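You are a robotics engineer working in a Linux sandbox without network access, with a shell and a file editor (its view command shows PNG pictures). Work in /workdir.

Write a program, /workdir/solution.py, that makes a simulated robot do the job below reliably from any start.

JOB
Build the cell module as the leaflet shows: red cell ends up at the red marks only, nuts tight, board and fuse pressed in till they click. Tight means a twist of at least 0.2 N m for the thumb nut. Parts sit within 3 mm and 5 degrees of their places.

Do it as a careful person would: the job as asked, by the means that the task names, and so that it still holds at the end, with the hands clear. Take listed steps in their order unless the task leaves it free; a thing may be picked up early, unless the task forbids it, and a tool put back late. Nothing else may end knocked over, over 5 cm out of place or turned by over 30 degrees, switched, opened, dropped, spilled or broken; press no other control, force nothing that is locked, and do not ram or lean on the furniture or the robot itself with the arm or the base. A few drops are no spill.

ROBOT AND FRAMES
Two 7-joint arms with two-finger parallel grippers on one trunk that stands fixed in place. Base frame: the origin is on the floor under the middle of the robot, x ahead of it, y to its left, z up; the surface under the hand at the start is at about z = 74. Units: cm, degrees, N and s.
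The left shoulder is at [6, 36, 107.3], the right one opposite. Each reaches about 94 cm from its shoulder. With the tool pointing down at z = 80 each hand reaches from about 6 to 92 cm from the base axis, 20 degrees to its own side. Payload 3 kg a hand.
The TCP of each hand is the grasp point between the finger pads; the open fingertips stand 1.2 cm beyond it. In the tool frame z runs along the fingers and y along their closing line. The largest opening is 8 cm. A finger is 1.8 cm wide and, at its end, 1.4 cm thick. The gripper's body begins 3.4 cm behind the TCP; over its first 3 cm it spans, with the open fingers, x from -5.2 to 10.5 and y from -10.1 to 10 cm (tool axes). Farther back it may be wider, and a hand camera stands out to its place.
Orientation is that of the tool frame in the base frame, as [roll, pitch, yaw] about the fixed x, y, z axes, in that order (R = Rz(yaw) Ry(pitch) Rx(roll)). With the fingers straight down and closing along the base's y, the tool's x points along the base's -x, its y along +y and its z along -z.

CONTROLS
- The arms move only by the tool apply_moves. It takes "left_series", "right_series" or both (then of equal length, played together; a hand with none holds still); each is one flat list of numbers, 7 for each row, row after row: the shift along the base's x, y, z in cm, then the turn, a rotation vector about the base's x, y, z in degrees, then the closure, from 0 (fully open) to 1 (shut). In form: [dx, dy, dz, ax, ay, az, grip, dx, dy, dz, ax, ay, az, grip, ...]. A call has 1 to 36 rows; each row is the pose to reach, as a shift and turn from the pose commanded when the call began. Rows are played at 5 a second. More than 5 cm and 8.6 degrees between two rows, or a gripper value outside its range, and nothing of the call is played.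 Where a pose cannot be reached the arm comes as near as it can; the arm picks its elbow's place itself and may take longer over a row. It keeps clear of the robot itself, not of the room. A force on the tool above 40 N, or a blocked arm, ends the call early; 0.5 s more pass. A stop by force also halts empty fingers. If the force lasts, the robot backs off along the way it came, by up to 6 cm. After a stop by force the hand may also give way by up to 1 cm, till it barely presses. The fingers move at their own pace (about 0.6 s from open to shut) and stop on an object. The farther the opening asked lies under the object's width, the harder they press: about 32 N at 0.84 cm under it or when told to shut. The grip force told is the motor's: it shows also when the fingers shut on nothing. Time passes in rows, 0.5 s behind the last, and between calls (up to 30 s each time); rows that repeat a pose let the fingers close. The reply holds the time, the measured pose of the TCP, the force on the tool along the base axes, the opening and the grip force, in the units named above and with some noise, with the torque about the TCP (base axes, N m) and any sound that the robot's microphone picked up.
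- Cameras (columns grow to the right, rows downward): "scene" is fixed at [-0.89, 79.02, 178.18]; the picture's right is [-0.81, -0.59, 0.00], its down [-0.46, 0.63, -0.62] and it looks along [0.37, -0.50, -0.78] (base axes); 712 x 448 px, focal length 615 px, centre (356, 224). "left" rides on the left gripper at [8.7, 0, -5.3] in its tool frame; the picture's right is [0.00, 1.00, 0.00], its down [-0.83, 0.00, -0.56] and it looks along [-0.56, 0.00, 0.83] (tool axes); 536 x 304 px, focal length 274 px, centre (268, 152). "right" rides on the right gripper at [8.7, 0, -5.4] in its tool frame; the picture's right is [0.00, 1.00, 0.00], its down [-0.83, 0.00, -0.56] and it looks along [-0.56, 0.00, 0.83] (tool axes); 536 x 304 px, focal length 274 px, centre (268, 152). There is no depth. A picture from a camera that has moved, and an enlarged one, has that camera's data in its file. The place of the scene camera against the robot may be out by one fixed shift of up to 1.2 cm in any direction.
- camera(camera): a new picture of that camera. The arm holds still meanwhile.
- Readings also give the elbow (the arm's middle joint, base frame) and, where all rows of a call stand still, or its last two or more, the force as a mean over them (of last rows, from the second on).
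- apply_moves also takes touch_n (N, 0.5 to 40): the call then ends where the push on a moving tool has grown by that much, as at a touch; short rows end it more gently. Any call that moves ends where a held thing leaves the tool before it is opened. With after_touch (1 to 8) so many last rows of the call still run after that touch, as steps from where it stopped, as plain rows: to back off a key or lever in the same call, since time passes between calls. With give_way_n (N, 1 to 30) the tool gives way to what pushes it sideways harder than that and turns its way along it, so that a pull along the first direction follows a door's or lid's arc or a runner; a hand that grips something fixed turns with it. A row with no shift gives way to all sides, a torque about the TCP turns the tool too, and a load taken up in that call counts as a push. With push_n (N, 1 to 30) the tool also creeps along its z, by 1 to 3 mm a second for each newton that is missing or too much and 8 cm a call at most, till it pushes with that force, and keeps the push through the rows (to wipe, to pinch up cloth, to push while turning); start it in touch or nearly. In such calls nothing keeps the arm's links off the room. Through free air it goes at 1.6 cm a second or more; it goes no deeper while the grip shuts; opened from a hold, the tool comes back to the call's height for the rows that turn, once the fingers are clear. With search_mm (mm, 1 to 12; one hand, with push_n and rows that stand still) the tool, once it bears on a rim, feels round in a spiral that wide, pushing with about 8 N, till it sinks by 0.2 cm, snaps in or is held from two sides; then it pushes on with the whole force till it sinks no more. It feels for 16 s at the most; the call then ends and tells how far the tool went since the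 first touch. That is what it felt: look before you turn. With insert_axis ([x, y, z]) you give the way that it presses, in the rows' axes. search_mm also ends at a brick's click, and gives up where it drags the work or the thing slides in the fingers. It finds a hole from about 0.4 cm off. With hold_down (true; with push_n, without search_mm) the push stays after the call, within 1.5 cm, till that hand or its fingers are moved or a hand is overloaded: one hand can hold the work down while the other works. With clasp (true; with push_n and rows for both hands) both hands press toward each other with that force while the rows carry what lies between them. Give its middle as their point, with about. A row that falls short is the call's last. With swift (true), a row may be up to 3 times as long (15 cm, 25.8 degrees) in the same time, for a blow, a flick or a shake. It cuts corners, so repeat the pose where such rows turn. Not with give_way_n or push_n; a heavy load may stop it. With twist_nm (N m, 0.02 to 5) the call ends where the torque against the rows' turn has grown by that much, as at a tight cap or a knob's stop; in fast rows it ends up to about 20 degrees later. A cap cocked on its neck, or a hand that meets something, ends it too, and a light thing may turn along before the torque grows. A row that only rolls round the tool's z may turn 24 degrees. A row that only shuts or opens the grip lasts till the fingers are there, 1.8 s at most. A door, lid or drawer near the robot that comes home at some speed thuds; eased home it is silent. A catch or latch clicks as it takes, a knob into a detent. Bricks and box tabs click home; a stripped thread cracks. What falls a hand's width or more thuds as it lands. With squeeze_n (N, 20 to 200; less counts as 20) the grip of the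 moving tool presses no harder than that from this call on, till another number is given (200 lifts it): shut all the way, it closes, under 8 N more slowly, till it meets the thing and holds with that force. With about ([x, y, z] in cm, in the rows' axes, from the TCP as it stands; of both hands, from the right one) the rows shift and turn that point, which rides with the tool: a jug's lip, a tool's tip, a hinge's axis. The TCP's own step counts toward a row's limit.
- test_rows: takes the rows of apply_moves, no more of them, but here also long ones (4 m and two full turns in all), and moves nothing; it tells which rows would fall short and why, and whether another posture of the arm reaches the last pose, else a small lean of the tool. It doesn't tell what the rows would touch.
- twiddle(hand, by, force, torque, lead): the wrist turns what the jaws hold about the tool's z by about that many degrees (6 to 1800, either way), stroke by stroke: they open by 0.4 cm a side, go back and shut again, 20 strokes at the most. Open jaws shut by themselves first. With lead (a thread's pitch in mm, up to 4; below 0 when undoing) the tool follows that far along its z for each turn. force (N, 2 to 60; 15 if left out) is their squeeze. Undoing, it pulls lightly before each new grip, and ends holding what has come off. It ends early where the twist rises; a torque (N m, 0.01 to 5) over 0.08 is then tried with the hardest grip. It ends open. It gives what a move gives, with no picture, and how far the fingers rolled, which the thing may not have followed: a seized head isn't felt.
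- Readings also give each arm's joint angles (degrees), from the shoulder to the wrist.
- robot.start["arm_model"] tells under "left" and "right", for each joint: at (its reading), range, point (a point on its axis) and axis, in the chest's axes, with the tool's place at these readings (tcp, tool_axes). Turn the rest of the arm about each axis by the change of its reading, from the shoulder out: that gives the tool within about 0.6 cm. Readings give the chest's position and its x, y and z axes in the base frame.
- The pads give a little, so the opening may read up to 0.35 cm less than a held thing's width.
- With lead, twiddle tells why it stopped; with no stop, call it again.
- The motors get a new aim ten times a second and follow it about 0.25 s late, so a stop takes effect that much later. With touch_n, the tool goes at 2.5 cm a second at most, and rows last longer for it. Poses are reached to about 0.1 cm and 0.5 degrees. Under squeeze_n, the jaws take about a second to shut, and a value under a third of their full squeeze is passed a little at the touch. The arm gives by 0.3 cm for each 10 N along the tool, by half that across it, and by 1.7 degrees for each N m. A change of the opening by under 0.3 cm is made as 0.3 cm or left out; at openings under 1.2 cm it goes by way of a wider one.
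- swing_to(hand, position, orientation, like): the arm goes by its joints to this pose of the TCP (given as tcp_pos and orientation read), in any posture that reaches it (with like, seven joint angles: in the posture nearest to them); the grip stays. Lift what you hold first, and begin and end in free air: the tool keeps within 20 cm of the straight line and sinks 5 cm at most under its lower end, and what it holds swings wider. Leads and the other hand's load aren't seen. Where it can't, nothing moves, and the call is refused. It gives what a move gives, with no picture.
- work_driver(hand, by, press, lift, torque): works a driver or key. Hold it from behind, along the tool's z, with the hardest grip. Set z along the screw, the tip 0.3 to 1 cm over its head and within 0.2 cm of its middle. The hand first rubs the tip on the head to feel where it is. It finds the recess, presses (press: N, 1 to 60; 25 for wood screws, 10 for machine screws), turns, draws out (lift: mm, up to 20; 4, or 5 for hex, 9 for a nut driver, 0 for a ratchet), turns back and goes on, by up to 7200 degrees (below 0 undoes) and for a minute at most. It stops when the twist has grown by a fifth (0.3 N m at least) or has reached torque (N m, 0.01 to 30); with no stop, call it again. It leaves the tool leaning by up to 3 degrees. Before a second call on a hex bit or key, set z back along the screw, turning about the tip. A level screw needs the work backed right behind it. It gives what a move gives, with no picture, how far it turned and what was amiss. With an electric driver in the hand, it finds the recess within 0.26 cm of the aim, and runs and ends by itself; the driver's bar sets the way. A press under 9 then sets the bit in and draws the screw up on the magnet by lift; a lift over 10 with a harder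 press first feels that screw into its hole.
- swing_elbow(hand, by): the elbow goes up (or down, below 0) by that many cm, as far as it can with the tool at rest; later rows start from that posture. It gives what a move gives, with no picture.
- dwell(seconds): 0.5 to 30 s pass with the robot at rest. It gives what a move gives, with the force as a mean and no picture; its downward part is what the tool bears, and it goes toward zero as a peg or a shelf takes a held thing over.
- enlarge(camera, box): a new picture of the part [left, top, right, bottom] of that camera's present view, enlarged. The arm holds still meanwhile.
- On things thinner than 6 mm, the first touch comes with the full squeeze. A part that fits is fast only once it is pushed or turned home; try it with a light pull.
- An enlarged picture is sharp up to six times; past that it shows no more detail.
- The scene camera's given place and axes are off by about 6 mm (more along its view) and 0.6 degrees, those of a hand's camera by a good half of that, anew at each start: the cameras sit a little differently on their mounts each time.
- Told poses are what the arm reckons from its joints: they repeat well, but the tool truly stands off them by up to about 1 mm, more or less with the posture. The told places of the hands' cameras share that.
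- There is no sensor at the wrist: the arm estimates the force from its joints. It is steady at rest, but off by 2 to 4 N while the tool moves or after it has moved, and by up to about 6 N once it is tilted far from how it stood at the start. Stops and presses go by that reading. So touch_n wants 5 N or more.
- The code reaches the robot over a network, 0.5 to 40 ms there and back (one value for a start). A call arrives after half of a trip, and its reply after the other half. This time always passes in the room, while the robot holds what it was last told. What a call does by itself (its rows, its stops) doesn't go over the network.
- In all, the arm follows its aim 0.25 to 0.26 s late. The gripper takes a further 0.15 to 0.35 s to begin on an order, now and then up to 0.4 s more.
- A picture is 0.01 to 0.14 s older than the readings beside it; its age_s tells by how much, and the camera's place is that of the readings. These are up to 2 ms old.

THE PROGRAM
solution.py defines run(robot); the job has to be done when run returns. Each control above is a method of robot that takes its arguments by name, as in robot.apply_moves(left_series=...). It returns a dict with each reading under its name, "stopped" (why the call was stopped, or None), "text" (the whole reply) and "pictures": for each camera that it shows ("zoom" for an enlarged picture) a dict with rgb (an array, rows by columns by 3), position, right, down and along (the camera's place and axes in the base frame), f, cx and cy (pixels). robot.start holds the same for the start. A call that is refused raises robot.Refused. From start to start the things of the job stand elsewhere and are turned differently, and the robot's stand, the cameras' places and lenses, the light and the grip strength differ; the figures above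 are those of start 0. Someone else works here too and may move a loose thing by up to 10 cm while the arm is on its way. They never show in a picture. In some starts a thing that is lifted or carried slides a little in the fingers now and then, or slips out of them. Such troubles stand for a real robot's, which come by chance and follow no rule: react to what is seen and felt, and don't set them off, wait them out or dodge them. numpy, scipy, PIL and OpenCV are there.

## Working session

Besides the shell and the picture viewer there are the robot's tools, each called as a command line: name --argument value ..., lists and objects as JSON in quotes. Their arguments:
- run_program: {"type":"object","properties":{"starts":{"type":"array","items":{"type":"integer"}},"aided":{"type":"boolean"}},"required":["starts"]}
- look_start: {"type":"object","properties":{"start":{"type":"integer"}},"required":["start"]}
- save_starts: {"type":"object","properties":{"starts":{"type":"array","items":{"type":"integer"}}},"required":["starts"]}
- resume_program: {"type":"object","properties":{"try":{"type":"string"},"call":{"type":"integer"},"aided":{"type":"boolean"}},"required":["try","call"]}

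Start 0 reads:
time_s: 0.0
left_tcp_pos: [57.0, 32.5, 108.29]
left_orientation: [180.0, 0.1, 179.9]
left_wrist_force: [0.0, 0.0, 0.0]
left_moment: [0.0, 0.0, 0.0]
left_grip_width: 8.0
left_finger_force: 0.1
left_joint angles: [0.6, -6.7, 3.3, 124.6, 0.4, 62.0, 3.5]
left_elbow: [10.51, 35.51, 139.59]
right_tcp_pos: [60.64, -14.35, 109.71]
right_orientation: [180.0, 0.0, -179.9]
right_wrist_force: [0.0, 0.0, 0.0]
right_moment: [0.0, 0.0, 0.0]
right_grip_width: 8.0
right_finger_force: 0.0
right_joint angles: [16.7, 5.8, 5.1, 107.3, -0.6, 66.9, 22.0]
right_elbow: [16.71, -32.01, 137.89]
chest position: [0.01, -0.0, 107.29]
chest axes: [[1.0, 0.0004, 0.0], [-0.0004, 1.0, 0.0], [0.0, 0.0, 1.0]]
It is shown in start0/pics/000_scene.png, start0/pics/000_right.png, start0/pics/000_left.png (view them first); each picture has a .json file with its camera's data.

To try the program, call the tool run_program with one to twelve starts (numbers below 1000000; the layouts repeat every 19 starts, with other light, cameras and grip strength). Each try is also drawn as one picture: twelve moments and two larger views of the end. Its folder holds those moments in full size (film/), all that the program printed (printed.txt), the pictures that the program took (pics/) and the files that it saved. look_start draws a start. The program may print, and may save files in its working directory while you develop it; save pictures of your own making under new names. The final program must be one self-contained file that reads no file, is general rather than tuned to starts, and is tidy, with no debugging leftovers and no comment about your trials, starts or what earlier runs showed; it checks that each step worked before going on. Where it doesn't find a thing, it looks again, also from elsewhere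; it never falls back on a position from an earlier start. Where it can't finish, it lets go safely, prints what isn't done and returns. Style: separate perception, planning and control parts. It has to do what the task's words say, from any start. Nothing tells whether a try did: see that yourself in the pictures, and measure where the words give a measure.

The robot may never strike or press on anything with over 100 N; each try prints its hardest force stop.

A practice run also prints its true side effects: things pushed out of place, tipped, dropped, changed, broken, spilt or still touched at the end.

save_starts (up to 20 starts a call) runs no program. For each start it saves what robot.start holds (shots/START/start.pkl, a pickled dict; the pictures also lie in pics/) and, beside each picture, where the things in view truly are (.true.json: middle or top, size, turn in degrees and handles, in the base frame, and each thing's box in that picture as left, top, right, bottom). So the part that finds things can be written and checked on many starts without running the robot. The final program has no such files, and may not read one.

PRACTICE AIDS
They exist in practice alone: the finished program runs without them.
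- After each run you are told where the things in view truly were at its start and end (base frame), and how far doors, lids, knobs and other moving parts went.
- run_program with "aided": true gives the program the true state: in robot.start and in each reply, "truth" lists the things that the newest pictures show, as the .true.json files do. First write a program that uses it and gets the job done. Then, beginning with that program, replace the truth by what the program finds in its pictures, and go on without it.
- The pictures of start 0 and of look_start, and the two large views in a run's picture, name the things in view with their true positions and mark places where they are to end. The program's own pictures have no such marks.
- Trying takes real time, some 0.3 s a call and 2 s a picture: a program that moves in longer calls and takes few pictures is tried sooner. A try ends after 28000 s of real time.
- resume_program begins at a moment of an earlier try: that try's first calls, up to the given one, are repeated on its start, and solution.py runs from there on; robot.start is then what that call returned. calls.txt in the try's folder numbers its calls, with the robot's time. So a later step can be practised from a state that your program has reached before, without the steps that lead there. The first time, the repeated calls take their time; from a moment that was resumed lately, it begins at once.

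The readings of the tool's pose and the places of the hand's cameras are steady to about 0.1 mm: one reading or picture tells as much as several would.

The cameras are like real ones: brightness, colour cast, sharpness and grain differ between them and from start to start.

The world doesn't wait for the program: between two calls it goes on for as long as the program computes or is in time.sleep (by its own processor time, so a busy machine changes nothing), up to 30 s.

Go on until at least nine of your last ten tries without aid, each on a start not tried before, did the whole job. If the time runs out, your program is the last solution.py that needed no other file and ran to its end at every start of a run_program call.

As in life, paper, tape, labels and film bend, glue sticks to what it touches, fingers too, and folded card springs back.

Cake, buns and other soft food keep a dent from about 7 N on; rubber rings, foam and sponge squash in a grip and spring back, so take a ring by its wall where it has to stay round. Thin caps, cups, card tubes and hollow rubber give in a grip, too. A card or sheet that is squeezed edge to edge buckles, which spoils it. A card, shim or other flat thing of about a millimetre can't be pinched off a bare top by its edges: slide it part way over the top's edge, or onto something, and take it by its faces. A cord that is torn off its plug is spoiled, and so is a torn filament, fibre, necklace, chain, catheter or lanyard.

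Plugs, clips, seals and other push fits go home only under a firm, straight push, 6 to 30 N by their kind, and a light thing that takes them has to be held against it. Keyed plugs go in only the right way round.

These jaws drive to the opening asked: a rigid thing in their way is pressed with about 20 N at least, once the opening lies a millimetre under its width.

```bash
cd /workdir; ls -laR . | head -50; nproc; free -g; python3 -c "import cv2, scipy, numpy; print(cv2.__version__, scipy.__version__, numpy.__version__)"
```

```text
.:
total 16
drwxr-xr-x  4 agent agent 4096 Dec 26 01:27 .
drwxr-xr-x 22 root  root  4096 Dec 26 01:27 ..
drwxr-xr-x  2 agent agent 4096 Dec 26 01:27 pics
drwxr-xr-x  3 agent agent 4096 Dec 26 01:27 start0

./pics:
total 8
drwxr-xr-x 2 agent agent 4096 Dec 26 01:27 .
drwxr-xr-x 4 agent agent 4096 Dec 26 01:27 ..

./start0:
total 12
drwxr-xr-x 3 agent agent 4096 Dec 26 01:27 .
drwxr-xr-x 4 agent agent 4096 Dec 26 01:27 ..
drwxr-xr-x 2 agent agent 4096 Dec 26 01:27 pics

./start0/pics:
total 900
drwxr-xr-x 2 agent agent   4096 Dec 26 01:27 .
drwxr-xr-x 3 agent agent   4096 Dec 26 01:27 ..
-rw-r--r-- 1 agent agent    194 Jan  1  1970 000_left.json
-rw-r--r-- 1 agent agent 187431 Jan  1  1970 000_left.png
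-rw-r--r-- 1 agent agent    195 Jan  1  1970 000_right.json
-rw-r--r-- 1 agent agent 246208 Jan  1  1970 000_right.png
-rw-r--r-- 1 agent agent    196 Jan  1  1970 000_scene.json
-rw-r--r-- 1 agent agent 459652 Jan  1  1970 000_scene.png
2
               total        used        free      shared  buff/cache   available
Mem:               3           0           3           0           0           3
Swap:              0           0           0
4.12.0 1.16.1 2.3.5
```

View /workdir/start0/pics/000_scene.png

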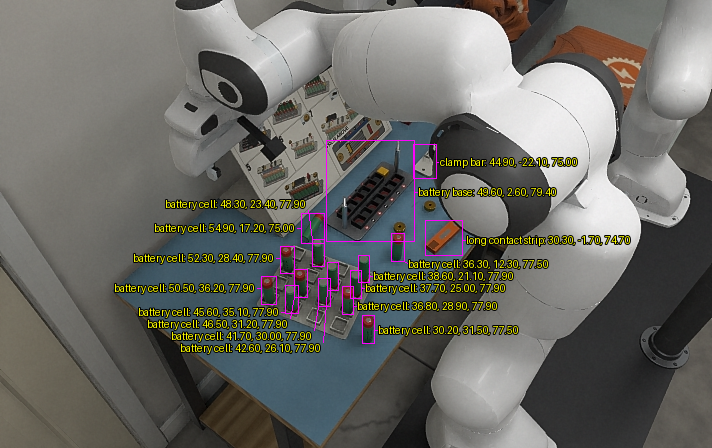

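View /workdir/start0/pics/000_right.png

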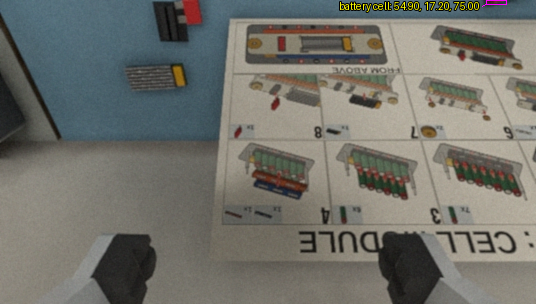

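View /workdir/start0/pics/000_left.png

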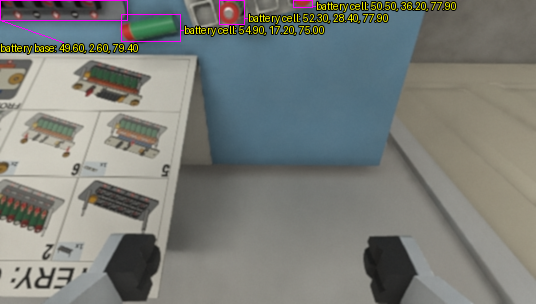

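save_starts --starts '[0,1,2,3,4,5,6,7,8,9,10,11,12,13,14,15,16,17,18]'

```text
shots/0: start.pkl, pics/000_scene.true.json, pics/000_right.true.json, pics/000_left.true.json
shots/1: start.pkl, pics/000_scene.true.json, pics/000_right.true.json, pics/000_left.true.json
shots/2: start.pkl, pics/000_scene.true.json, pics/000_right.true.json, pics/000_left.true.json
shots/3: start.pkl, pics/000_scene.true.json, pics/000_right.true.json, pics/000_left.true.json
shots/4: start.pkl, pics/000_scene.true.json, pics/000_right.true.json, pics/000_left.true.json
shots/5: start.pkl, pics/000_scene.true.json, pics/000_right.true.json, pics/000_left.true.json
shots/6: start.pkl, pics/000_scene.true.json, pics/000_right.true.json, pics/000_left.true.json
shots/7: start.pkl, pics/000_scene.true.json, pics/000_right.true.json, pics/000_left.true.json
shots/8: start.pkl, pics/000_scene.true.json, pics/000_right.true.json, pics/000_left.true.json
shots/9: start.pkl, pics/000_scene.true.json, pics/000_right.true.json, pics/000_left.true.json
shots/10: start.pkl, pics/000_scene.true.json, pics/000_right.true.json, pics/000_left.true.json
shots/11: start.pkl, pics/000_scene.true.json, pics/000_right.true.json, pics/000_left.true.json
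shots/12: start.pkl, pics/000_scene.true.json, pics/000_right.true.json, pics/000_left.true.json
shots/13: start.pkl, pics/000_scene.true.json, pics/000_right.true.json, pics/000_left.true.json
shots/14: start.pkl, pics/000_scene.true.json, pics/000_right.true.json, pics/000_left.true.json
shots/15: start.pkl, pics/000_scene.true.json, pics/000_right.true.json, pics/000_left.true.json
shots/16: start.pkl, pics/000_scene.true.json, pics/000_right.true.json, pics/000_left.true.json
shots/17: start.pkl, pics/000_scene.true.json, pics/000_right.true.json, pics/000_left.true.json
shots/18: start.pkl, pics/000_scene.true.json, pics/000_right.true.json, pics/000_left.true.json
```

look_start --start 1

```text
time_s: 0.0
left_tcp_pos: [50.18, 19.28, 109.38]
left_orientation: [180.0, 0.0, -180.0]
left_wrist_force: [0.0, 0.0, 0.0]
left_moment: [0.0, 0.0, 0.0]
left_grip_width: 8.0
left_finger_force: 0.0
left_joint angles: [11.9, -14.1, 8.3, 130.6, 2.3, 63.4, 19.0]
left_elbow: [6.0, 34.79, 139.92]
right_tcp_pos: [58.99, -27.4, 105.32]
right_orientation: [-180.0, 0.0, 180.0]
right_wrist_force: [0.0, 0.0, 0.0]
right_moment: [0.0, 0.0, 0.0]
right_grip_width: 8.0
right_finger_force: 0.1
right_joint angles: [5.3, -0.8, 3.9, 122.2, 0.0, 58.6, 9.1]
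right_elbow: [13.7, -34.7, 139.0]
chest position: [0.01, 0.0, 107.3]
chest axes: [[1.0, 0.0004, 0.0], [-0.0004, 1.0, 0.0], [0.0, 0.0, 1.0]]
pictures: runs/002_start1/pics/000_scene.png, runs/002_start1/pics/000_right.png, runs/002_start1/pics/000_left.png
```

```bash
cd /workdir; cat start0/pics/*.json; ls -R shots | head -40
```

```text
{"position": [48.19, 32.62, 113.68], "right": [0.002, 1.0, -0.0017], "down": [0.8261, -0.0006, 0.5635], "along": [0.5635, -0.0025, -0.8261], "f": 273.5, "cx": 268.0, "cy": 152.0, "age_s": 0.041}{"position": [52.08, -14.32, 115.03], "right": [-0.0013, 1.0, -0.002], "down": [0.8276, 0.0022, 0.5613], "along": [0.5613, -0.0009, -0.8276], "f": 273.5, "cx": 268.0, "cy": 152.0, "age_s": 0.038}{"position": [-0.89, 79.02, 178.18], "right": [-0.8052, -0.593, 0.0], "down": [-0.4645, 0.6306, -0.6218], "along": [0.3687, -0.5006, -0.7832], "f": 615.4, "cx": 356.0, "cy": 224.0, "age_s": 0.043}shots:
0
1
10
11
12
13
14
15
16
17
18
2
3
4
5
6
7
8
9

shots/0:
pics
start.pkl

shots/0/pics:
000_left.json
000_left.png
000_left.true.json
000_right.json
000_right.png
000_right.true.json
000_scene.json
000_scene.png
000_scene.true.json

shots/1:
pics
start.pkl
```

```bash
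cd /workdir; cat shots/0/pics/*.true.json; echo; python3 -c "
import pickle
d=pickle.load(open('shots/0/start.pkl','rb'))
for k,v in d.items():
    if k=='pictures':
        for c,p in v.items(): print(c,{a:(b if a!='rgb' else b.shape) for a,b in p.items()})
    else: print(k,v)
"
```

```text
{"time_s": 0.0, "things": [{"name": "battery base", "centre": [49.6, 2.6, 79.4], "size": [23.2, 9.2, 10.8], "yaw": -89.0, "tilt": 0, "foot_top_z": [74.0, 84.8], "box": [0, 0, 127, 20]}, {"name": "battery cell", "centre": [46.5, 31.2, 77.9], "size": [2.1, 2.1, 7.0], "yaw": 103.0, "tilt": 0, "foot_top_z": [74.4, 81.4]}, {"name": "battery cell", "centre": [37.7, 25.0, 77.9], "size": [2.1, 2.1, 7.0], "yaw": 150.0, "tilt": 180, "foot_top_z": [74.4, 81.4]}, {"name": "battery cell", "centre": [52.3, 28.4, 77.9], "size": [2.1, 2.1, 7.0], "yaw": -163.0, "tilt": 0, "foot_top_z": [74.4, 81.4], "box": [219, 0, 244, 24]}, {"name": "battery cell", "centre": [41.7, 30.0, 77.9], "size": [2.1, 2.1, 7.0], "yaw": -116.0, "tilt": 180, "foot_top_z": [74.4, 81.4]}, {"name": "battery cell", "centre": [30.2, 31.5, 77.5], "size": [2.1, 2.1, 7.0], "yaw": -127.0, "tilt": 0, "foot_top_z": [74.0, 81.0]}, {"name": "battery cell", "centre": [48.3, 23.4, 77.9], "size": [2.1, 2.1, 7.0], "yaw": -22.0, "tilt": 180, "foot_top_z": [74.4, 81.4]}, {"name": "battery cell", "centre": [36.3, 12.3, 77.5], "size": [2.1, 2.1, 7.0], "yaw": -6.0, "tilt": 0, "foot_top_z": [74.0, 81.0]}, {"name": "battery cell", "centre": [50.5, 36.2, 77.9], "size": [2.1, 2.1, 7.0], "yaw": 72.0, "tilt": 0, "foot_top_z": [74.4, 81.4], "box": [293, 0, 312, 7]}, {"name": "battery cell", "centre": [38.6, 21.1, 77.9], "size": [2.1, 2.1, 7.0], "yaw": 119.0, "tilt": 180, "foot_top_z": [74.4, 81.4]}, {"name": "battery cell", "centre": [54.9, 17.2, 75.0],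 "size": [2.1, 2.1, 7.0], "yaw": -169.0, "tilt": 90, "foot_top_z": [73.8, 76.3], "box": [121, 14, 180, 41]}, {"name": "battery cell", "centre": [42.6, 26.1, 77.9], "size": [2.1, 2.1, 7.0], "yaw": -147.0, "tilt": 180, "foot_top_z": [74.4, 81.4]}, {"name": "battery cell", "centre": [36.8, 28.9, 77.9], "size": [2.1, 2.1, 7.0], "yaw": -100.0, "tilt": 0, "foot_top_z": [74.4, 81.4]}, {"name": "battery cell", "centre": [45.6, 35.1, 77.9], "size": [2.1, 2.1, 7.0], "yaw": -53.0, "tilt": 180, "foot_top_z": [74.4, 81.4]}, {"name": "long contact strip", "centre": [30.3, -1.7, 74.7], "size": [17.6, 2.7, 1.4], "yaw": -97.0, "tilt": 0, "foot_top_z": [74.0, 75.4]}, {"name": "clamp bar", "centre": [44.9, -22.1, 75.0], "size": [22.7, 4.8, 2.1], "yaw": -89.0, "tilt": 0, "foot_top_z": [74.0, 76.1]}]}{"time_s": 0.0, "things": [{"name": "battery base", "centre": [49.6, 2.6, 79.4], "size": [23.2, 9.2, 10.8], "yaw": -89.0, "tilt": 0, "foot_top_z": [74.0, 84.8]}, {"name": "battery cell", "centre": [46.5, 31.2, 77.9], "size": [2.1, 2.1, 7.0], "yaw": 103.0, "tilt": 0, "foot_top_z": [74.4, 81.4]}, {"name": "battery cell", "centre": [37.7, 25.0, 77.9], "size": [2.1, 2.1, 7.0], "yaw": 150.0, "tilt": 180, "foot_top_z": [74.4, 81.4]}, {"name": "battery cell", "centre": [52.3, 28.4, 77.9], "size": [2.1, 2.1, 7.0], "yaw": -163.0, "tilt": 0, "foot_top_z": [74.4, 81.4]}, {"name": "battery cell", "centre": [41.7, 30.0, 77.9], "size": [2.1, 2.1, 7.0], "yaw": -116.0, "tilt": 180, "foot_top_z": [74.4, 81.4]}, {"name": "battery cell", "centre": [30.2, 31.5, 77.5], "size": [2.1, 2.1, 7.0], "yaw": -127.0, "tilt": 0, "foot_top_z": [74.0, 81.0]}, {"name": "battery cell", "centre": [48.3, 23.4, 77.9], "size": [2.1, 2.1, 7.0], "yaw": -22.0, "tilt": 180, "foot_top_z": [74.4, 81.4]}, {"name": "battery cell", "centre":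 [36.3, 12.3, 77.5], "size": [2.1, 2.1, 7.0], "yaw": -6.0, "tilt": 0, "foot_top_z": [74.0, 81.0]}, {"name": "battery cell", "centre": [50.5, 36.2, 77.9], "size": [2.1, 2.1, 7.0], "yaw": 72.0, "tilt": 0, "foot_top_z": [74.4, 81.4]}, {"name": "battery cell", "centre": [38.6, 21.1, 77.9], "size": [2.1, 2.1, 7.0], "yaw": 119.0, "tilt": 180, "foot_top_z": [74.4, 81.4]}, {"name": "battery cell", "centre": [54.9, 17.2, 75.0], "size": [2.1, 2.1, 7.0], "yaw": -169.0, "tilt": 90, "foot_top_z": [73.8, 76.3], "box": [486, 0, 506, 4]}, {"name": "battery cell", "centre": [42.6, 26.1, 77.9], "size": [2.1, 2.1, 7.0], "yaw": -147.0, "tilt": 180, "foot_top_z": [74.4, 81.4]}, {"name": "battery cell", "centre": [36.8, 28.9, 77.9], "size": [2.1, 2.1, 7.0], "yaw": -100.0, "tilt": 0, "foot_top_z": [74.4, 81.4]}, {"name": "battery cell", "centre": [45.6, 35.1, 77.9], "size": [2.1, 2.1, 7.0], "yaw": -53.0, "tilt": 180, "foot_top_z": [74.4, 81.4]}, {"name": "long contact strip", "centre": [30.3, -1.7, 74.7], "size": [17.6, 2.7, 1.4], "yaw": -97.0, "tilt": 0, "foot_top_z": [74.0, 75.4]}, {"name": "clamp bar", "centre": [44.9, -22.1, 75.0], "size": [22.7, 4.8, 2.1], "yaw": -89.0, "tilt": 0, "foot_top_z": [74.0, 76.1]}]}{"time_s": 0.0, "things": [{"name": "battery base", "centre": [49.6, 2.6, 79.4], "size": [23.2, 9.2, 10.8], "yaw": -89.0, "tilt": 0, "foot_top_z": [74.0, 84.8], "box": [326, 140, 414, 241]}, {"name": "battery cell", "centre": [46.5, 31.2, 77.9], "size": [2.1, 2.1, 7.0], "yaw": 103.0, "tilt": 0, "foot_top_z": [74.4, 81.4], "box": [294, 269, 307, 297]}, {"name": "battery cell", "centre": [37.7, 25.0, 77.9], "size": [2.1, 2.1, 7.0], "yaw": 150.0, "tilt": 180, "foot_top_z": [74.4, 81.4], "box": [350, 270, 361, 298]}, {"name": "battery cell", "centre": [52.3, 28.4, 77.9], "size": [2.1, 2.1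, 7.0], "yaw": -163.0, "tilt": 0, "foot_top_z": [74.4, 81.4], "box": [280, 246, 294, 273]}, {"name": "battery cell", "centre": [41.7, 30.0, 77.9], "size": [2.1, 2.1, 7.0], "yaw": -116.0, "tilt": 180, "foot_top_z": [74.4, 81.4], "box": [318, 278, 330, 306]}, {"name": "battery cell", "centre": [30.2, 31.5, 77.5], "size": [2.1, 2.1, 7.0], "yaw": -127.0, "tilt": 0, "foot_top_z": [74.0, 81.0], "box": [362, 315, 374, 343]}, {"name": "battery cell", "centre": [48.3, 23.4, 77.9], "size": [2.1, 2.1, 7.0], "yaw": -22.0, "tilt": 180, "foot_top_z": [74.4, 81.4], "box": [312, 239, 324, 266]}, {"name": "battery cell", "centre": [36.3, 12.3, 77.5], "size": [2.1, 2.1, 7.0], "yaw": -6.0, "tilt": 0, "foot_top_z": [74.0, 81.0], "box": [391, 233, 404, 261]}, {"name": "battery cell", "centre": [50.5, 36.2, 77.9], "size": [2.1, 2.1, 7.0], "yaw": 72.0, "tilt": 0, "foot_top_z": [74.4, 81.4], "box": [261, 276, 276, 304]}, {"name": "battery cell", "centre": [38.6, 21.1, 77.9], "size": [2.1, 2.1, 7.0], "yaw": 119.0, "tilt": 180, "foot_top_z": [74.4, 81.4], "box": [358, 255, 369, 282]}, {"name": "battery cell", "centre": [54.9, 17.2, 75.0], "size": [2.1, 2.1, 7.0], "yaw": -169.0, "tilt": 90, "foot_top_z": [73.8, 76.3], "box": [301, 213, 324, 243]}, {"name": "battery cell", "centre": [42.6, 26.1, 77.9], "size": [2.1, 2.1, 7.0], "yaw": -147.0, "tilt": 180, "foot_top_z": [74.4, 81.4], "box": [327, 262, 338, 290]}, {"name": "battery cell", "centre": [36.8, 28.9, 77.9], "size": [2.1, 2.1, 7.0], "yaw": -100.0, "tilt": 0, "foot_top_z": [74.4, 81.4], "box": [342, 286, 353, 314]}, {"name": "battery cell", "centre": [45.6, 35.1, 77.9], "size": [2.1, 2.1, 7.0], "yaw": -53.0, "tilt": 180, "foot_top_z": [74.4, 81.4], "box": [285, 285, 298, 313]}, {"name": "long contact strip", "centre": [30.3, -1.7, 74.7], "size":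 [17.6, 2.7, 1.4], "yaw": -97.0, "tilt": 0, "foot_top_z": [74.0, 75.4], "box": [425, 220, 462, 255]}, {"name": "clamp bar", "centre": [44.9, -22.1, 75.0], "size": [22.7, 4.8, 2.1], "yaw": -89.0, "tilt": 0, "foot_top_z": [74.0, 76.1], "box": [413, 144, 436, 178]}]}
stopped None
text time_s: 0.0
left_tcp_pos: [57.0, 32.5, 108.29]
left_orientation: [180.0, 0.1, 179.9]
left_wrist_force: [0.0, 0.0, 0.0]
left_moment: [0.0, 0.0, 0.0]
left_grip_width: 8.0
left_finger_force: 0.1
left_joint angles: [0.6, -6.7, 3.3, 124.6, 0.4, 62.0, 3.5]
left_elbow: [10.51, 35.51, 139.59]
right_tcp_pos: [60.64, -14.35, 109.71]
right_orientation: [180.0, 0.0, -179.9]
right_wrist_force: [0.0, 0.0, 0.0]
right_moment: [0.0, 0.0, 0.0]
right_grip_width: 8.0
right_finger_force: 0.0
right_joint angles: [16.7, 5.8, 5.1, 107.3, -0.6, 66.9, 22.0]
right_elbow: [16.71, -32.01, 137.89]
chest position: [0.01, -0.0, 107.29]
chest axes: [[1.0, 0.0004, 0.0], [-0.0004, 1.0, 0.0], [0.0, 0.0, 1.0]]
time_s 0.0
left_tcp_pos [57.0, 32.5, 108.29]
left_orientation [180.0, 0.1, 179.9]
left_wrist_force [0.0, 0.0, 0.0]
left_moment [0.0, 0.0, 0.0]
left_grip_width 8.0
left_finger_force 0.1
left_joint angles [0.6, -6.7, 3.3, 124.6, 0.4, 62.0, 3.5]
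left_elbow [10.51, 35.51, 139.59]
right_tcp_pos [60.64, -14.35, 109.71]
right_orientation [180.0, 0.0, -179.9]
right_wrist_force [0.0, 0.0, 0.0]
right_moment [0.0, 0.0, 0.0]
right_grip_width 8.0
right_finger_force 0.0
right_joint angles [16.7, 5.8, 5.1, 107.3, -0.6, 66.9, 22.0]
right_elbow [16.71, -32.01, 137.89]
chest position [0.01, -0.0, 107.29]
chest axes [[1.0, 0.0004, 0.0], [-0.0004, 1.0, 0.0], [0.0, 0.0, 1.0]]
scene {'position': array([ -0.89,  79.02, 178.18]), 'right': array([-0.8052, -0.593 ,  0.    ]), 'down': array([-0.4645,  0.6306, -0.6218]), 'along': array([ 0.3687, -0.5006, -0.7832]), 'f': 615.4, 'cx': 356.0, 'cy': 224.0, 'age_s': 0.043, 'rgb': (448, 712, 3)}
right {'position': array([ 52.08, -14.32, 115.03]), 'right': array([-0.0013,  1.    , -0.002 ]), 'down': array([0.8276, 0.0022, 0.5613]), 'along': array([ 0.5613, -0.0009, -0.8276]), 'f': 273.5, 'cx': 268.0, 'cy': 152.0, 'age_s': 0.038, 'rgb': (304, 536, 3)}
left {'position': array([ 48.19,  32.62, 113.68]), 'right': array([ 0.002 ,  1.    , -0.0017]), 'down': array([ 8.261e-01, -6.000e-04,  5.635e-01]), 'along': array([ 0.5635, -0.0025, -0.8261]), 'f': 273.5, 'cx': 268.0, 'cy': 152.0, 'age_s': 0.041, 'rgb': (304, 536, 3)}
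arm_model {'left': {'at': [0.58, -6.74, 3.28, 124.63, 0.43, 61.96, 3.49], 'range': [[-164.0, 164.0], [-99.0, 99.0], [-164.0, 164.0], [6.0, 174.0], [-164.0, 164.0], [-33.0, 179.0], [-209.0, 119.0]], 'point': [[6.0, 36.0, 0.0], [6.0, 36.0, 0.0], [2.29, 36.04, 31.38], [10.47, 35.48, 32.35], [48.18, 33.03, 21.67], [48.18, 33.03, 21.67], [56.99, 32.47, 10.99]], 'axis': [[0.0, 0.0, -1.0], [0.01, 1.0, 0.0], [0.1174, -0.0012, -0.9931], [0.0668, 0.9977, 0.0067], [-0.882, 0.0559, 0.4679], [0.0633, 0.998, 0.0001], [-0.0024, 0.0, 1.0]], 'slides': [False, False, False, False, False, False, False], 'tcp': [57.02, 32.47, 0.99], 'tool_axes': [[-1.0, 0.0024, -0.0024], [0.0024, 1.0, 0.0], [0.0024, 0.0, -1.0]]}, 'right': {'at': [16.7, 5.83, 5.11, 107.31, -0.59, 66.89, 21.97], 'range': [[-164.0, 164.0], [-99.0, 99.0], [-164.0, 164.0], [6.0, 174.0], [-164.0, 164.0], [-33.0, 179.0], [-209.0, 119.0]], 'point': [[6.0, -36.0, 0.0], [6.0, -36.0, 0.0], [9.08, -35.08, 31.44], [16.7, -32.02, 30.6], [52.47, -17.65, 23.11], [52.47, -17.65, 23.11], [60.63, -14.36, 12.41]], 'axis': [[0.0, 0.0, 1.0], [-0.2873, 0.9578, 0.0], [0.0974, 0.0292, 0.9948], [-0.3711, 0.9286, 0.0091], [0.8527, 0.3446, -0.3926], [-0.3748, 0.9271, -0.0003], [0.0, -0.0004, -1.0]], 'slides': [False, False, False, False, False, False, False], 'tcp': [60.63, -14.36, 2.41], 'tool_axes': [[-1.0, -0.0008, 0.0], [-0.0008, 1.0, -0.0004], [0.0, -0.0004, -1.0]]}}
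```

View /workdir/runs/002_start1/pics/000_scene.png

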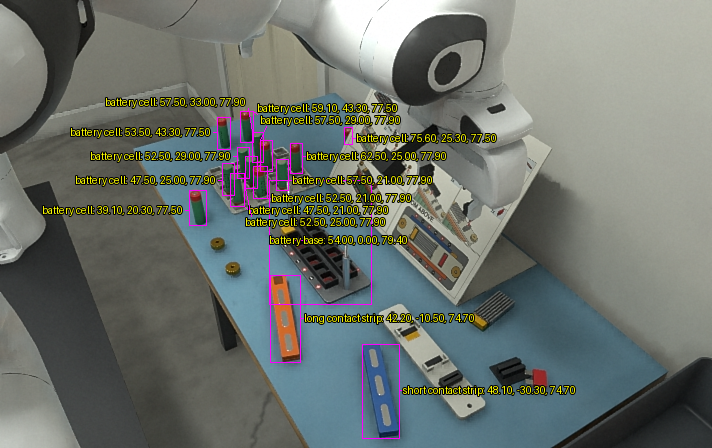

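```bash
cd /workdir; mkdir -p v; python3 -c "
import cv2,numpy as np
for k in range(4):
    ims=[cv2.imread(f'shots/{i}/pics/000_scene.png') if i<19 else np.zeros((448,712,3),np.uint8) for i in range(k*6,k*6+6)]
    for j,im in enumerate(ims): cv2.putText(im,str(k*6+j),(10,30),0,1,(0,255,255),2)
    cv2.imwrite(f'v/m{k}.png',np.vstack([np.hstack(ims[0:2]),np.hstack(ims[2:4]),np.hstack(ims[4:6])]))
"
python3 - <<'E'
import json,pickle
for i in range(19):
    d=pickle.load(open(f'/workdir/shots/{i}/start.pkl','rb'))
    t=json.load(open(f'/workdir/shots/{i}/pics/000_scene.true.json'))
    print(i,d['pictures']['scene']['position'],d['pictures']['scene']['f'],d['pictures']['left']['f'],d['left_tcp_pos'],d['right_tcp_pos'],d['chest position'])
    n=0
    for th in t['things']:
        if th['name']=='battery cell':
            n+=1
            if th['tilt'] not in (0,180) or th['foot_top_z'][0]<74.2: print('    cell',th['centre'],th['yaw'],th['tilt'])
        else: print('   ',th['name'],th['centre'],th['size'],th['yaw'],th['tilt'])
    print('    cells',n, [th['tilt'] for th in t['things'] if th['name']=='battery cell'])
E
```

```text
0 [ -0.89  79.02 178.18] 615.4 273.5 [57.0, 32.5, 108.29] [60.64, -14.35, 109.71] [0.01, -0.0, 107.29]
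    battery base [49.6, 2.6, 79.4] [23.2, 9.2, 10.8] -89.0 0
    cell [30.2, 31.5, 77.5] -127.0 0
    cell [36.3, 12.3, 77.5] -6.0 0
    cell [54.9, 17.2, 75.0] -169.0 90
    long contact strip [30.3, -1.7, 74.7] [17.6, 2.7, 1.4] -97.0 0
    clamp bar [44.9, -22.1, 75.0] [22.7, 4.8, 2.1] -89.0 0
    cells 13 [0, 180, 0, 180, 0, 180, 0, 0, 180, 90, 180, 0, 180]
1 [ 16.77 -73.85 150.18] 612.5 273.5 [50.18, 19.28, 109.38] [58.99, -27.4, 105.32] [0.01, 0.0, 107.3]
    battery base [54.0, 0.0, 79.4] [23.2, 9.2, 10.8] 91.0 0
    cell [59.1, 43.3, 77.5] -158.0 0
    cell [53.5, 43.3, 77.5] -65.0 0
    cell [75.6, 25.3, 77.5] 111.0 0
    cell [39.1, 20.3, 77.5] 106.0 0
    long contact strip [42.2, -10.5, 74.7] [17.6, 2.7, 1.4] -109.0 0
    short contact strip [48.1, -30.3, 74.7] [15.1, 2.7, 1.4] 67.0 0
    cells 13 [0, 180, 0, 180, 0, 180, 0, 0, 180, 0, 180, 0, 180]
2 [ -2.99 -71.13 149.75] 615.4 273.5 [50.51, 16.24, 107.64] [57.37, -29.18, 109.71] [0.01, -0.01, 107.3]
    battery base [51.4, -8.0, 79.4] [23.2, 9.2, 10.8] -101.0 0
    cell [41.4, 29.4, 77.5] -93.0 0
    cell [64.1, 13.7, 75.0] -93.0 90
    cell [36.0, 18.7, 77.5] -23.0 0
    cell [69.0, 15.5, 77.5] 140.0 0
    cell [63.9, 19.1, 77.5] -60.0 0
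    long contact strip [38.8, -32.7, 74.7] [17.6, 2.7, 1.4] 76.0 0
    short contact strip [45.7, -37.0, 74.7] [15.1, 2.7, 1.4] 91.0 0
    cells 13 [0, 180, 90, 180, 0, 180, 0, 0, 180, 0, 180, 0, 180]
3 [ 16.8  -82.41 152.63] 440.4 273.5 [64.44, 13.54, 108.55] [58.34, -31.22, 111.18] [-0.01, -0.0, 107.29]
    battery base [50.6, -13.8, 79.4] [23.2, 9.2, 10.8] 83.0 0
    cell [59.9, 12.2, 75.0] 92.0 90
    cell [31.2, 19.1, 77.5] -4.0 0
    cell [42.5, 27.0, 77.5] -7.0 0
    cell [51.1, 1.1, 77.5] -9.0 0
    long contact strip [34.6, -24.9, 74.7] [17.6, 2.7, 1.4] -122.0 0
    short contact strip [33.6, -44.4, 74.7] [15.1, 2.7, 1.4] -105.0 0
    cells 13 [0, 180, 90, 180, 0, 180, 0, 0, 180, 0, 180, 0, 180]
4 [ 19.3  113.72 118.84] 615.4 273.5 [51.28, 17.96, 104.18] [52.67, -19.91, 103.99] [-0.01, -0.02, 107.29]
    battery base [65.0, -2.4, 79.4] [23.2, 9.2, 10.8] -86.0 0
    cell [51.4, 9.9, 77.5] 143.0 0
    cell [77.1, 31.4, 77.5] -56.0 0
    long contact strip [43.9, -15.6, 74.7] [17.6, 2.7, 1.4] -92.0 0
    short contact strip [54.0, -27.7, 74.7] [15.1, 2.7, 1.4] 109.0 0
    cells 13 [0, 180, 0, 180, 0, 180, 0, 0, 180, 0, 180, 0, 180]
5 [ 26.62  72.97 155.01] 611.4 273.5 [60.5, 24.47, 110.55] [59.0, -23.5, 113.06] [-0.01, 0.01, 107.3]
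    battery base [64.6, 0.7, 79.4] [23.2, 9.2, 10.8] -94.0 0
    cell [51.8, 38.4, 77.5] 172.0 0
    cell [60.0, 41.5, 77.5] -128.0 0
    cell [47.4, 38.9, 77.5] -84.0 0
    long contact strip [46.0, -27.3, 74.7] [17.6, 2.7, 1.4] 89.0 0
    short contact strip [52.5, -31.5, 74.7] [15.1, 2.7, 1.4] -99.0 0
    cells 13 [0, 180, 0, 180, 0, 180, 0, 0, 180, 0, 180, 0, 180]
6 [   2.43 -103.24  161.1 ] 615.4 273.5 [56.75, 23.86, 111.58] [55.79, -21.92, 112.06] [-0.01, -0.01, 107.31]
    battery base [55.1, -6.0, 79.4] [23.2, 9.2, 10.8] 6.0 0
    cell [54.8, 39.5, 77.5] 161.0 0
    cell [73.9, 35.5, 77.5] -115.0 0
    cell [64.7, 7.2, 77.5] -76.0 0
    cell [44.6, 23.1, 77.5] 163.0 0
    long contact strip [49.7, -23.2, 74.7] [17.6, 2.7, 1.4] -106.0 0
    short contact strip [62.0, -42.0, 74.7] [15.1, 2.7, 1.4] -3.0 0
    cells 13 [0, 180, 0, 180, 0, 180, 0, 0, 180, 0, 180, 0, 180]
7 [  5.04 -62.72 140.3 ] 578.8 273.5 [49.01, 21.5, 102.75] [57.53, -23.74, 102.95] [0.01, -0.0, 107.3]
    battery base [62.2, -0.9, 79.4] [23.2, 9.2, 10.8] -109.0 0
    cell [45.4, 23.2, 77.5] -165.0 0
    cell [58.9, 16.1, 77.5] -46.0 0
    cell [66.8, 15.3, 77.5] 127.0 0
    cell [45.2, 28.3, 77.5] 112.0 0
    long contact strip [45.7, -31.1, 74.7] [17.6, 2.7, 1.4] -88.0 0
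    short contact strip [52.3, -27.9, 74.7] [15.1, 2.7, 1.4] 88.0 0
    cells 13 [0, 180, 0, 180, 0, 180, 0, 0, 180, 0, 180, 0, 180]
8 [  9.51 -66.08 150.13] 615.4 273.5 [62.93, 17.52, 112.5] [56.52, -36.71, 102.7] [0.0, -0.01, 107.29]
    battery base [59.1, -10.1, 79.4] [23.2, 9.2, 10.8] 76.0 0
    cell [71.2, 16.3, 77.5] 174.0 0
    cell [48.7, -0.2, 77.5] -171.0 0
    cell [75.9, 16.8, 77.5] 142.0 0
    cell [57.4, 6.0, 77.5] 142.0 0
    long contact strip [42.0, -19.9, 74.7] [17.6, 2.7, 1.4] 76.0 0
    short contact strip [45.0, -35.0, 74.7] [15.1, 2.7, 1.4] 6.0 0
    cells 13 [0, 180, 0, 180, 0, 180, 0, 0, 180, 0, 180, 0, 180]
9 [  2.51 -77.79 143.3 ] 615.4 273.5 [59.79, 12.99, 104.17] [59.64, -35.78, 102.89] [0.01, -0.0, 107.3]
    battery base [60.4, -12.4, 79.4] [23.2, 9.2, 10.8] -82.0 0
    cell [53.6, 27.3, 77.5] 33.0 0
    cell [46.1, 31.9, 77.5] 157.0 0
    cell [59.6, 31.1, 77.5] 133.0 0
    long contact strip [42.2, -22.9, 74.7] [17.6, 2.7, 1.4] 98.0 0
    short contact strip [46.5, -41.0, 74.7] [15.1, 2.7, 1.4] 131.0 0
    cells 13 [0, 180, 0, 180, 0, 180, 0, 0, 180, 0, 180, 0, 180]
10 [ -2.28 -68.76 143.89] 580.2 273.5 [60.8, 24.39, 104.96] [52.66, -15.11, 112.59] [-0.0, -0.01, 107.3]
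    battery base [56.4, 0.8, 79.4] [23.2, 9.2, 10.8] -89.0 0
    cell [65.7, 29.7, 77.5] -83.0 0
    cell [43.0, 5.5, 77.5] -69.0 0
    cell [59.0, 38.4, 77.5] -173.0 0
    cell [58.2, 15.3, 77.5] 56.0 0
    long contact strip [38.3, -32.0, 74.7] [17.6, 2.7, 1.4] 86.0 0
    short contact strip [44.5, -10.9, 74.7] [15.1, 2.7, 1.4] -90.0 0
    cells 13 [0, 180, 0, 180, 0, 180, 0, 0, 180, 0, 180, 0, 180]
11 [  -4.37 -114.74  155.99] 615.4 273.5 [65.0, 22.59, 111.78] [57.4, -37.28, 103.67] [0.0, -0.0, 107.3]
    battery base [59.1, -5.3, 79.4] [23.2, 9.2, 10.8] -92.0 0
    cell [65.4, 29.6, 77.5] 48.0 0
    cell [69.6, 17.1, 75.0] 90.0 90
    cell [54.9, 32.5, 77.5] -102.0 0
    cell [73.0, 21.4, 77.5] -46.0 0
    cell [38.8, 18.3, 77.5] 73.0 0
    long contact strip [45.4, -22.9, 74.7] [17.6, 2.7, 1.4] 52.0 0
    short contact strip [46.4, -42.1, 74.7] [15.1, 2.7, 1.4] 91.0 0
    cells 13 [0, 180, 90, 180, 0, 180, 0, 0, 180, 0, 180, 0, 180]
12 [  17.06 -111.04  173.3 ] 607.4 273.5 [55.06, 17.07, 111.1] [51.76, -27.89, 103.5] [0.01, -0.01, 107.3]
    battery base [64.8, -13.6, 79.4] [23.2, 9.2, 10.8] -95.0 0
    cell [52.7, 26.7, 77.5] -144.0 0
    cell [73.1, 26.4, 77.5] -113.0 0
    cell [69.8, 0.0, 75.5] -150.0 83
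    cell [48.3, 19.5, 77.5] -33.0 0
    long contact strip [45.2, -42.6, 74.7] [17.6, 2.7, 1.4] -81.0 0
    short contact strip [46.3, -24.8, 74.7] [15.1, 2.7, 1.4] 134.0 0
    cells 13 [0, 180, 0, 180, 0, 180, 0, 0, 180, 83, 180, 0, 180]
13 [ 19.8  -62.38 156.45] 588.5 273.5 [52.63, 26.52, 113.08] [54.81, -18.05, 109.21] [-0.0, -0.0, 107.3]
    battery base [53.3, -3.6, 79.4] [23.2, 9.2, 10.8] 2.0 0
    cell [49.2, 42.8, 77.5] -23.0 0
    cell [40.7, 39.8, 77.5] 31.0 0
    cell [60.9, 42.0, 77.5] -121.0 0
    cell [67.2, 28.7, 77.5] -24.0 0
    long contact strip [40.9, -29.5, 74.7] [17.6, 2.7, 1.4] 79.0 0
    short contact strip [48.2, -24.2, 74.7] [15.1, 2.7, 1.4] -89.0 0
    cells 13 [0, 180, 0, 180, 0, 180, 0, 0, 180, 0, 180, 0, 180]
14 [  4.54 -71.98 151.87] 559.1 273.5 [47.45, 21.31, 102.59] [58.66, -26.1, 110.44] [0.02, 0.0, 107.3]
    battery base [46.4, -4.3, 79.4] [23.2, 9.2, 10.8] -86.0 0
    cell [49.9, 34.9, 77.5] 118.0 0
    cell [36.6, 39.7, 77.5] -169.0 0
    cell [34.3, 9.2, 77.5] 30.0 0
    cell [61.9, 30.5, 77.5] -41.0 0
    cell [60.9, 25.3, 77.5] -74.0 0
    long contact strip [32.4, -33.7, 74.7] [17.6, 2.7, 1.4] -94.0 0
    short contact strip [41.3, -30.1, 74.7] [15.1, 2.7, 1.4] -93.0 0
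    cells 13 [0, 180, 0, 180, 0, 180, 0, 0, 180, 0, 180, 0, 180]
15 [ 14.05 -64.59 158.89] 615.4 273.5 [47.13, 20.46, 106.24] [57.61, -22.95, 105.19] [0.0, 0.01, 107.3]
    battery base [52.0, -6.9, 79.4] [23.2, 9.2, 10.8] -93.0 0
    cell [49.2, 35.6, 77.5] -125.0 0
    cell [42.7, 36.7, 77.5] 174.0 0
    cell [48.4, 7.7, 75.4] 1.0 83
    cell [68.4, 25.6, 77.5] 126.0 0
    cell [65.4, 20.3, 77.5] 166.0 0
    cell [34.5, 15.9, 77.5] 146.0 0
    long contact strip [37.2, -27.3, 74.7] [17.6, 2.7, 1.4] 81.0 0
    short contact strip [45.2, -35.2, 74.7] [15.1, 2.7, 1.4] -82.0 0
    cells 13 [0, 180, 0, 180, 0, 180, 83, 0, 180, 0, 180, 0, 180]
16 [ -2.97  83.87 164.51] 615.4 273.5 [40.71, 5.1, 109.95] [45.86, -35.46, 105.27] [0.01, -0.0, 107.3]
    battery base [66.4, -16.7, 79.4] [23.2, 9.2, 10.8] -87.0 0
    cell [52.9, 25.4, 77.5] 99.0 0
    cell [61.1, -0.2, 77.5] -100.0 0
    cell [68.1, 0.5, 77.5] 157.0 0
    cell [43.4, 3.1, 77.5] 102.0 0
    long contact strip [44.4, -34.1, 74.7] [17.6, 2.7, 1.4] -73.0 0
    short contact strip [51.2, -54.9, 74.7] [15.1, 2.7, 1.4] 110.0 0
    cells 13 [0, 180, 0, 180, 0, 180, 0, 0, 180, 0, 180, 0, 180]
17 [ -0.19  83.12 181.51] 615.4 273.5 [54.08, 32.78, 113.21] [58.98, -16.23, 104.43] [0.0, 0.02, 107.31]
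    battery base [55.5, 0.9, 79.4] [23.2, 9.2, 10.8] -89.0 0
    cell [52.3, 39.2, 77.5] 83.0 0
    cell [61.5, 14.3, 75.0] -168.0 90
    cell [36.9, 36.9, 77.5] 64.0 0
    long contact strip [34.0, -14.8, 74.7] [17.6, 2.7, 1.4] -95.0 0
    short contact strip [44.4, -22.1, 74.7] [15.1, 2.7, 1.4] -80.0 0
    cells 13 [0, 180, 0, 180, 0, 180, 0, 0, 180, 90, 180, 0, 180]
18 [  8.58 -65.93 149.2 ] 521.6 273.5 [60.59, 16.17, 108.42] [58.0, -31.08, 113.29] [0.0, 0.01, 107.32]
    battery base [63.2, -8.8, 79.4] [23.2, 9.2, 10.8] -85.0 0
    cell [46.6, 20.5, 77.5] 85.0 0
    cell [59.1, 4.3, 75.5] 176.0 82
    cell [82.7, 25.0, 77.5] 118.0 0
    cell [78.7, 16.0, 77.5] -112.0 0
    long contact strip [49.0, -30.6, 74.7] [17.6, 2.7, 1.4] -173.0 0
    short contact strip [47.5, -42.8, 74.7] [15.1, 2.7, 1.4] 92.0 0
    cells 13 [0, 180, 0, 180, 0, 180, 82, 0, 180, 0, 180, 0, 180]
```

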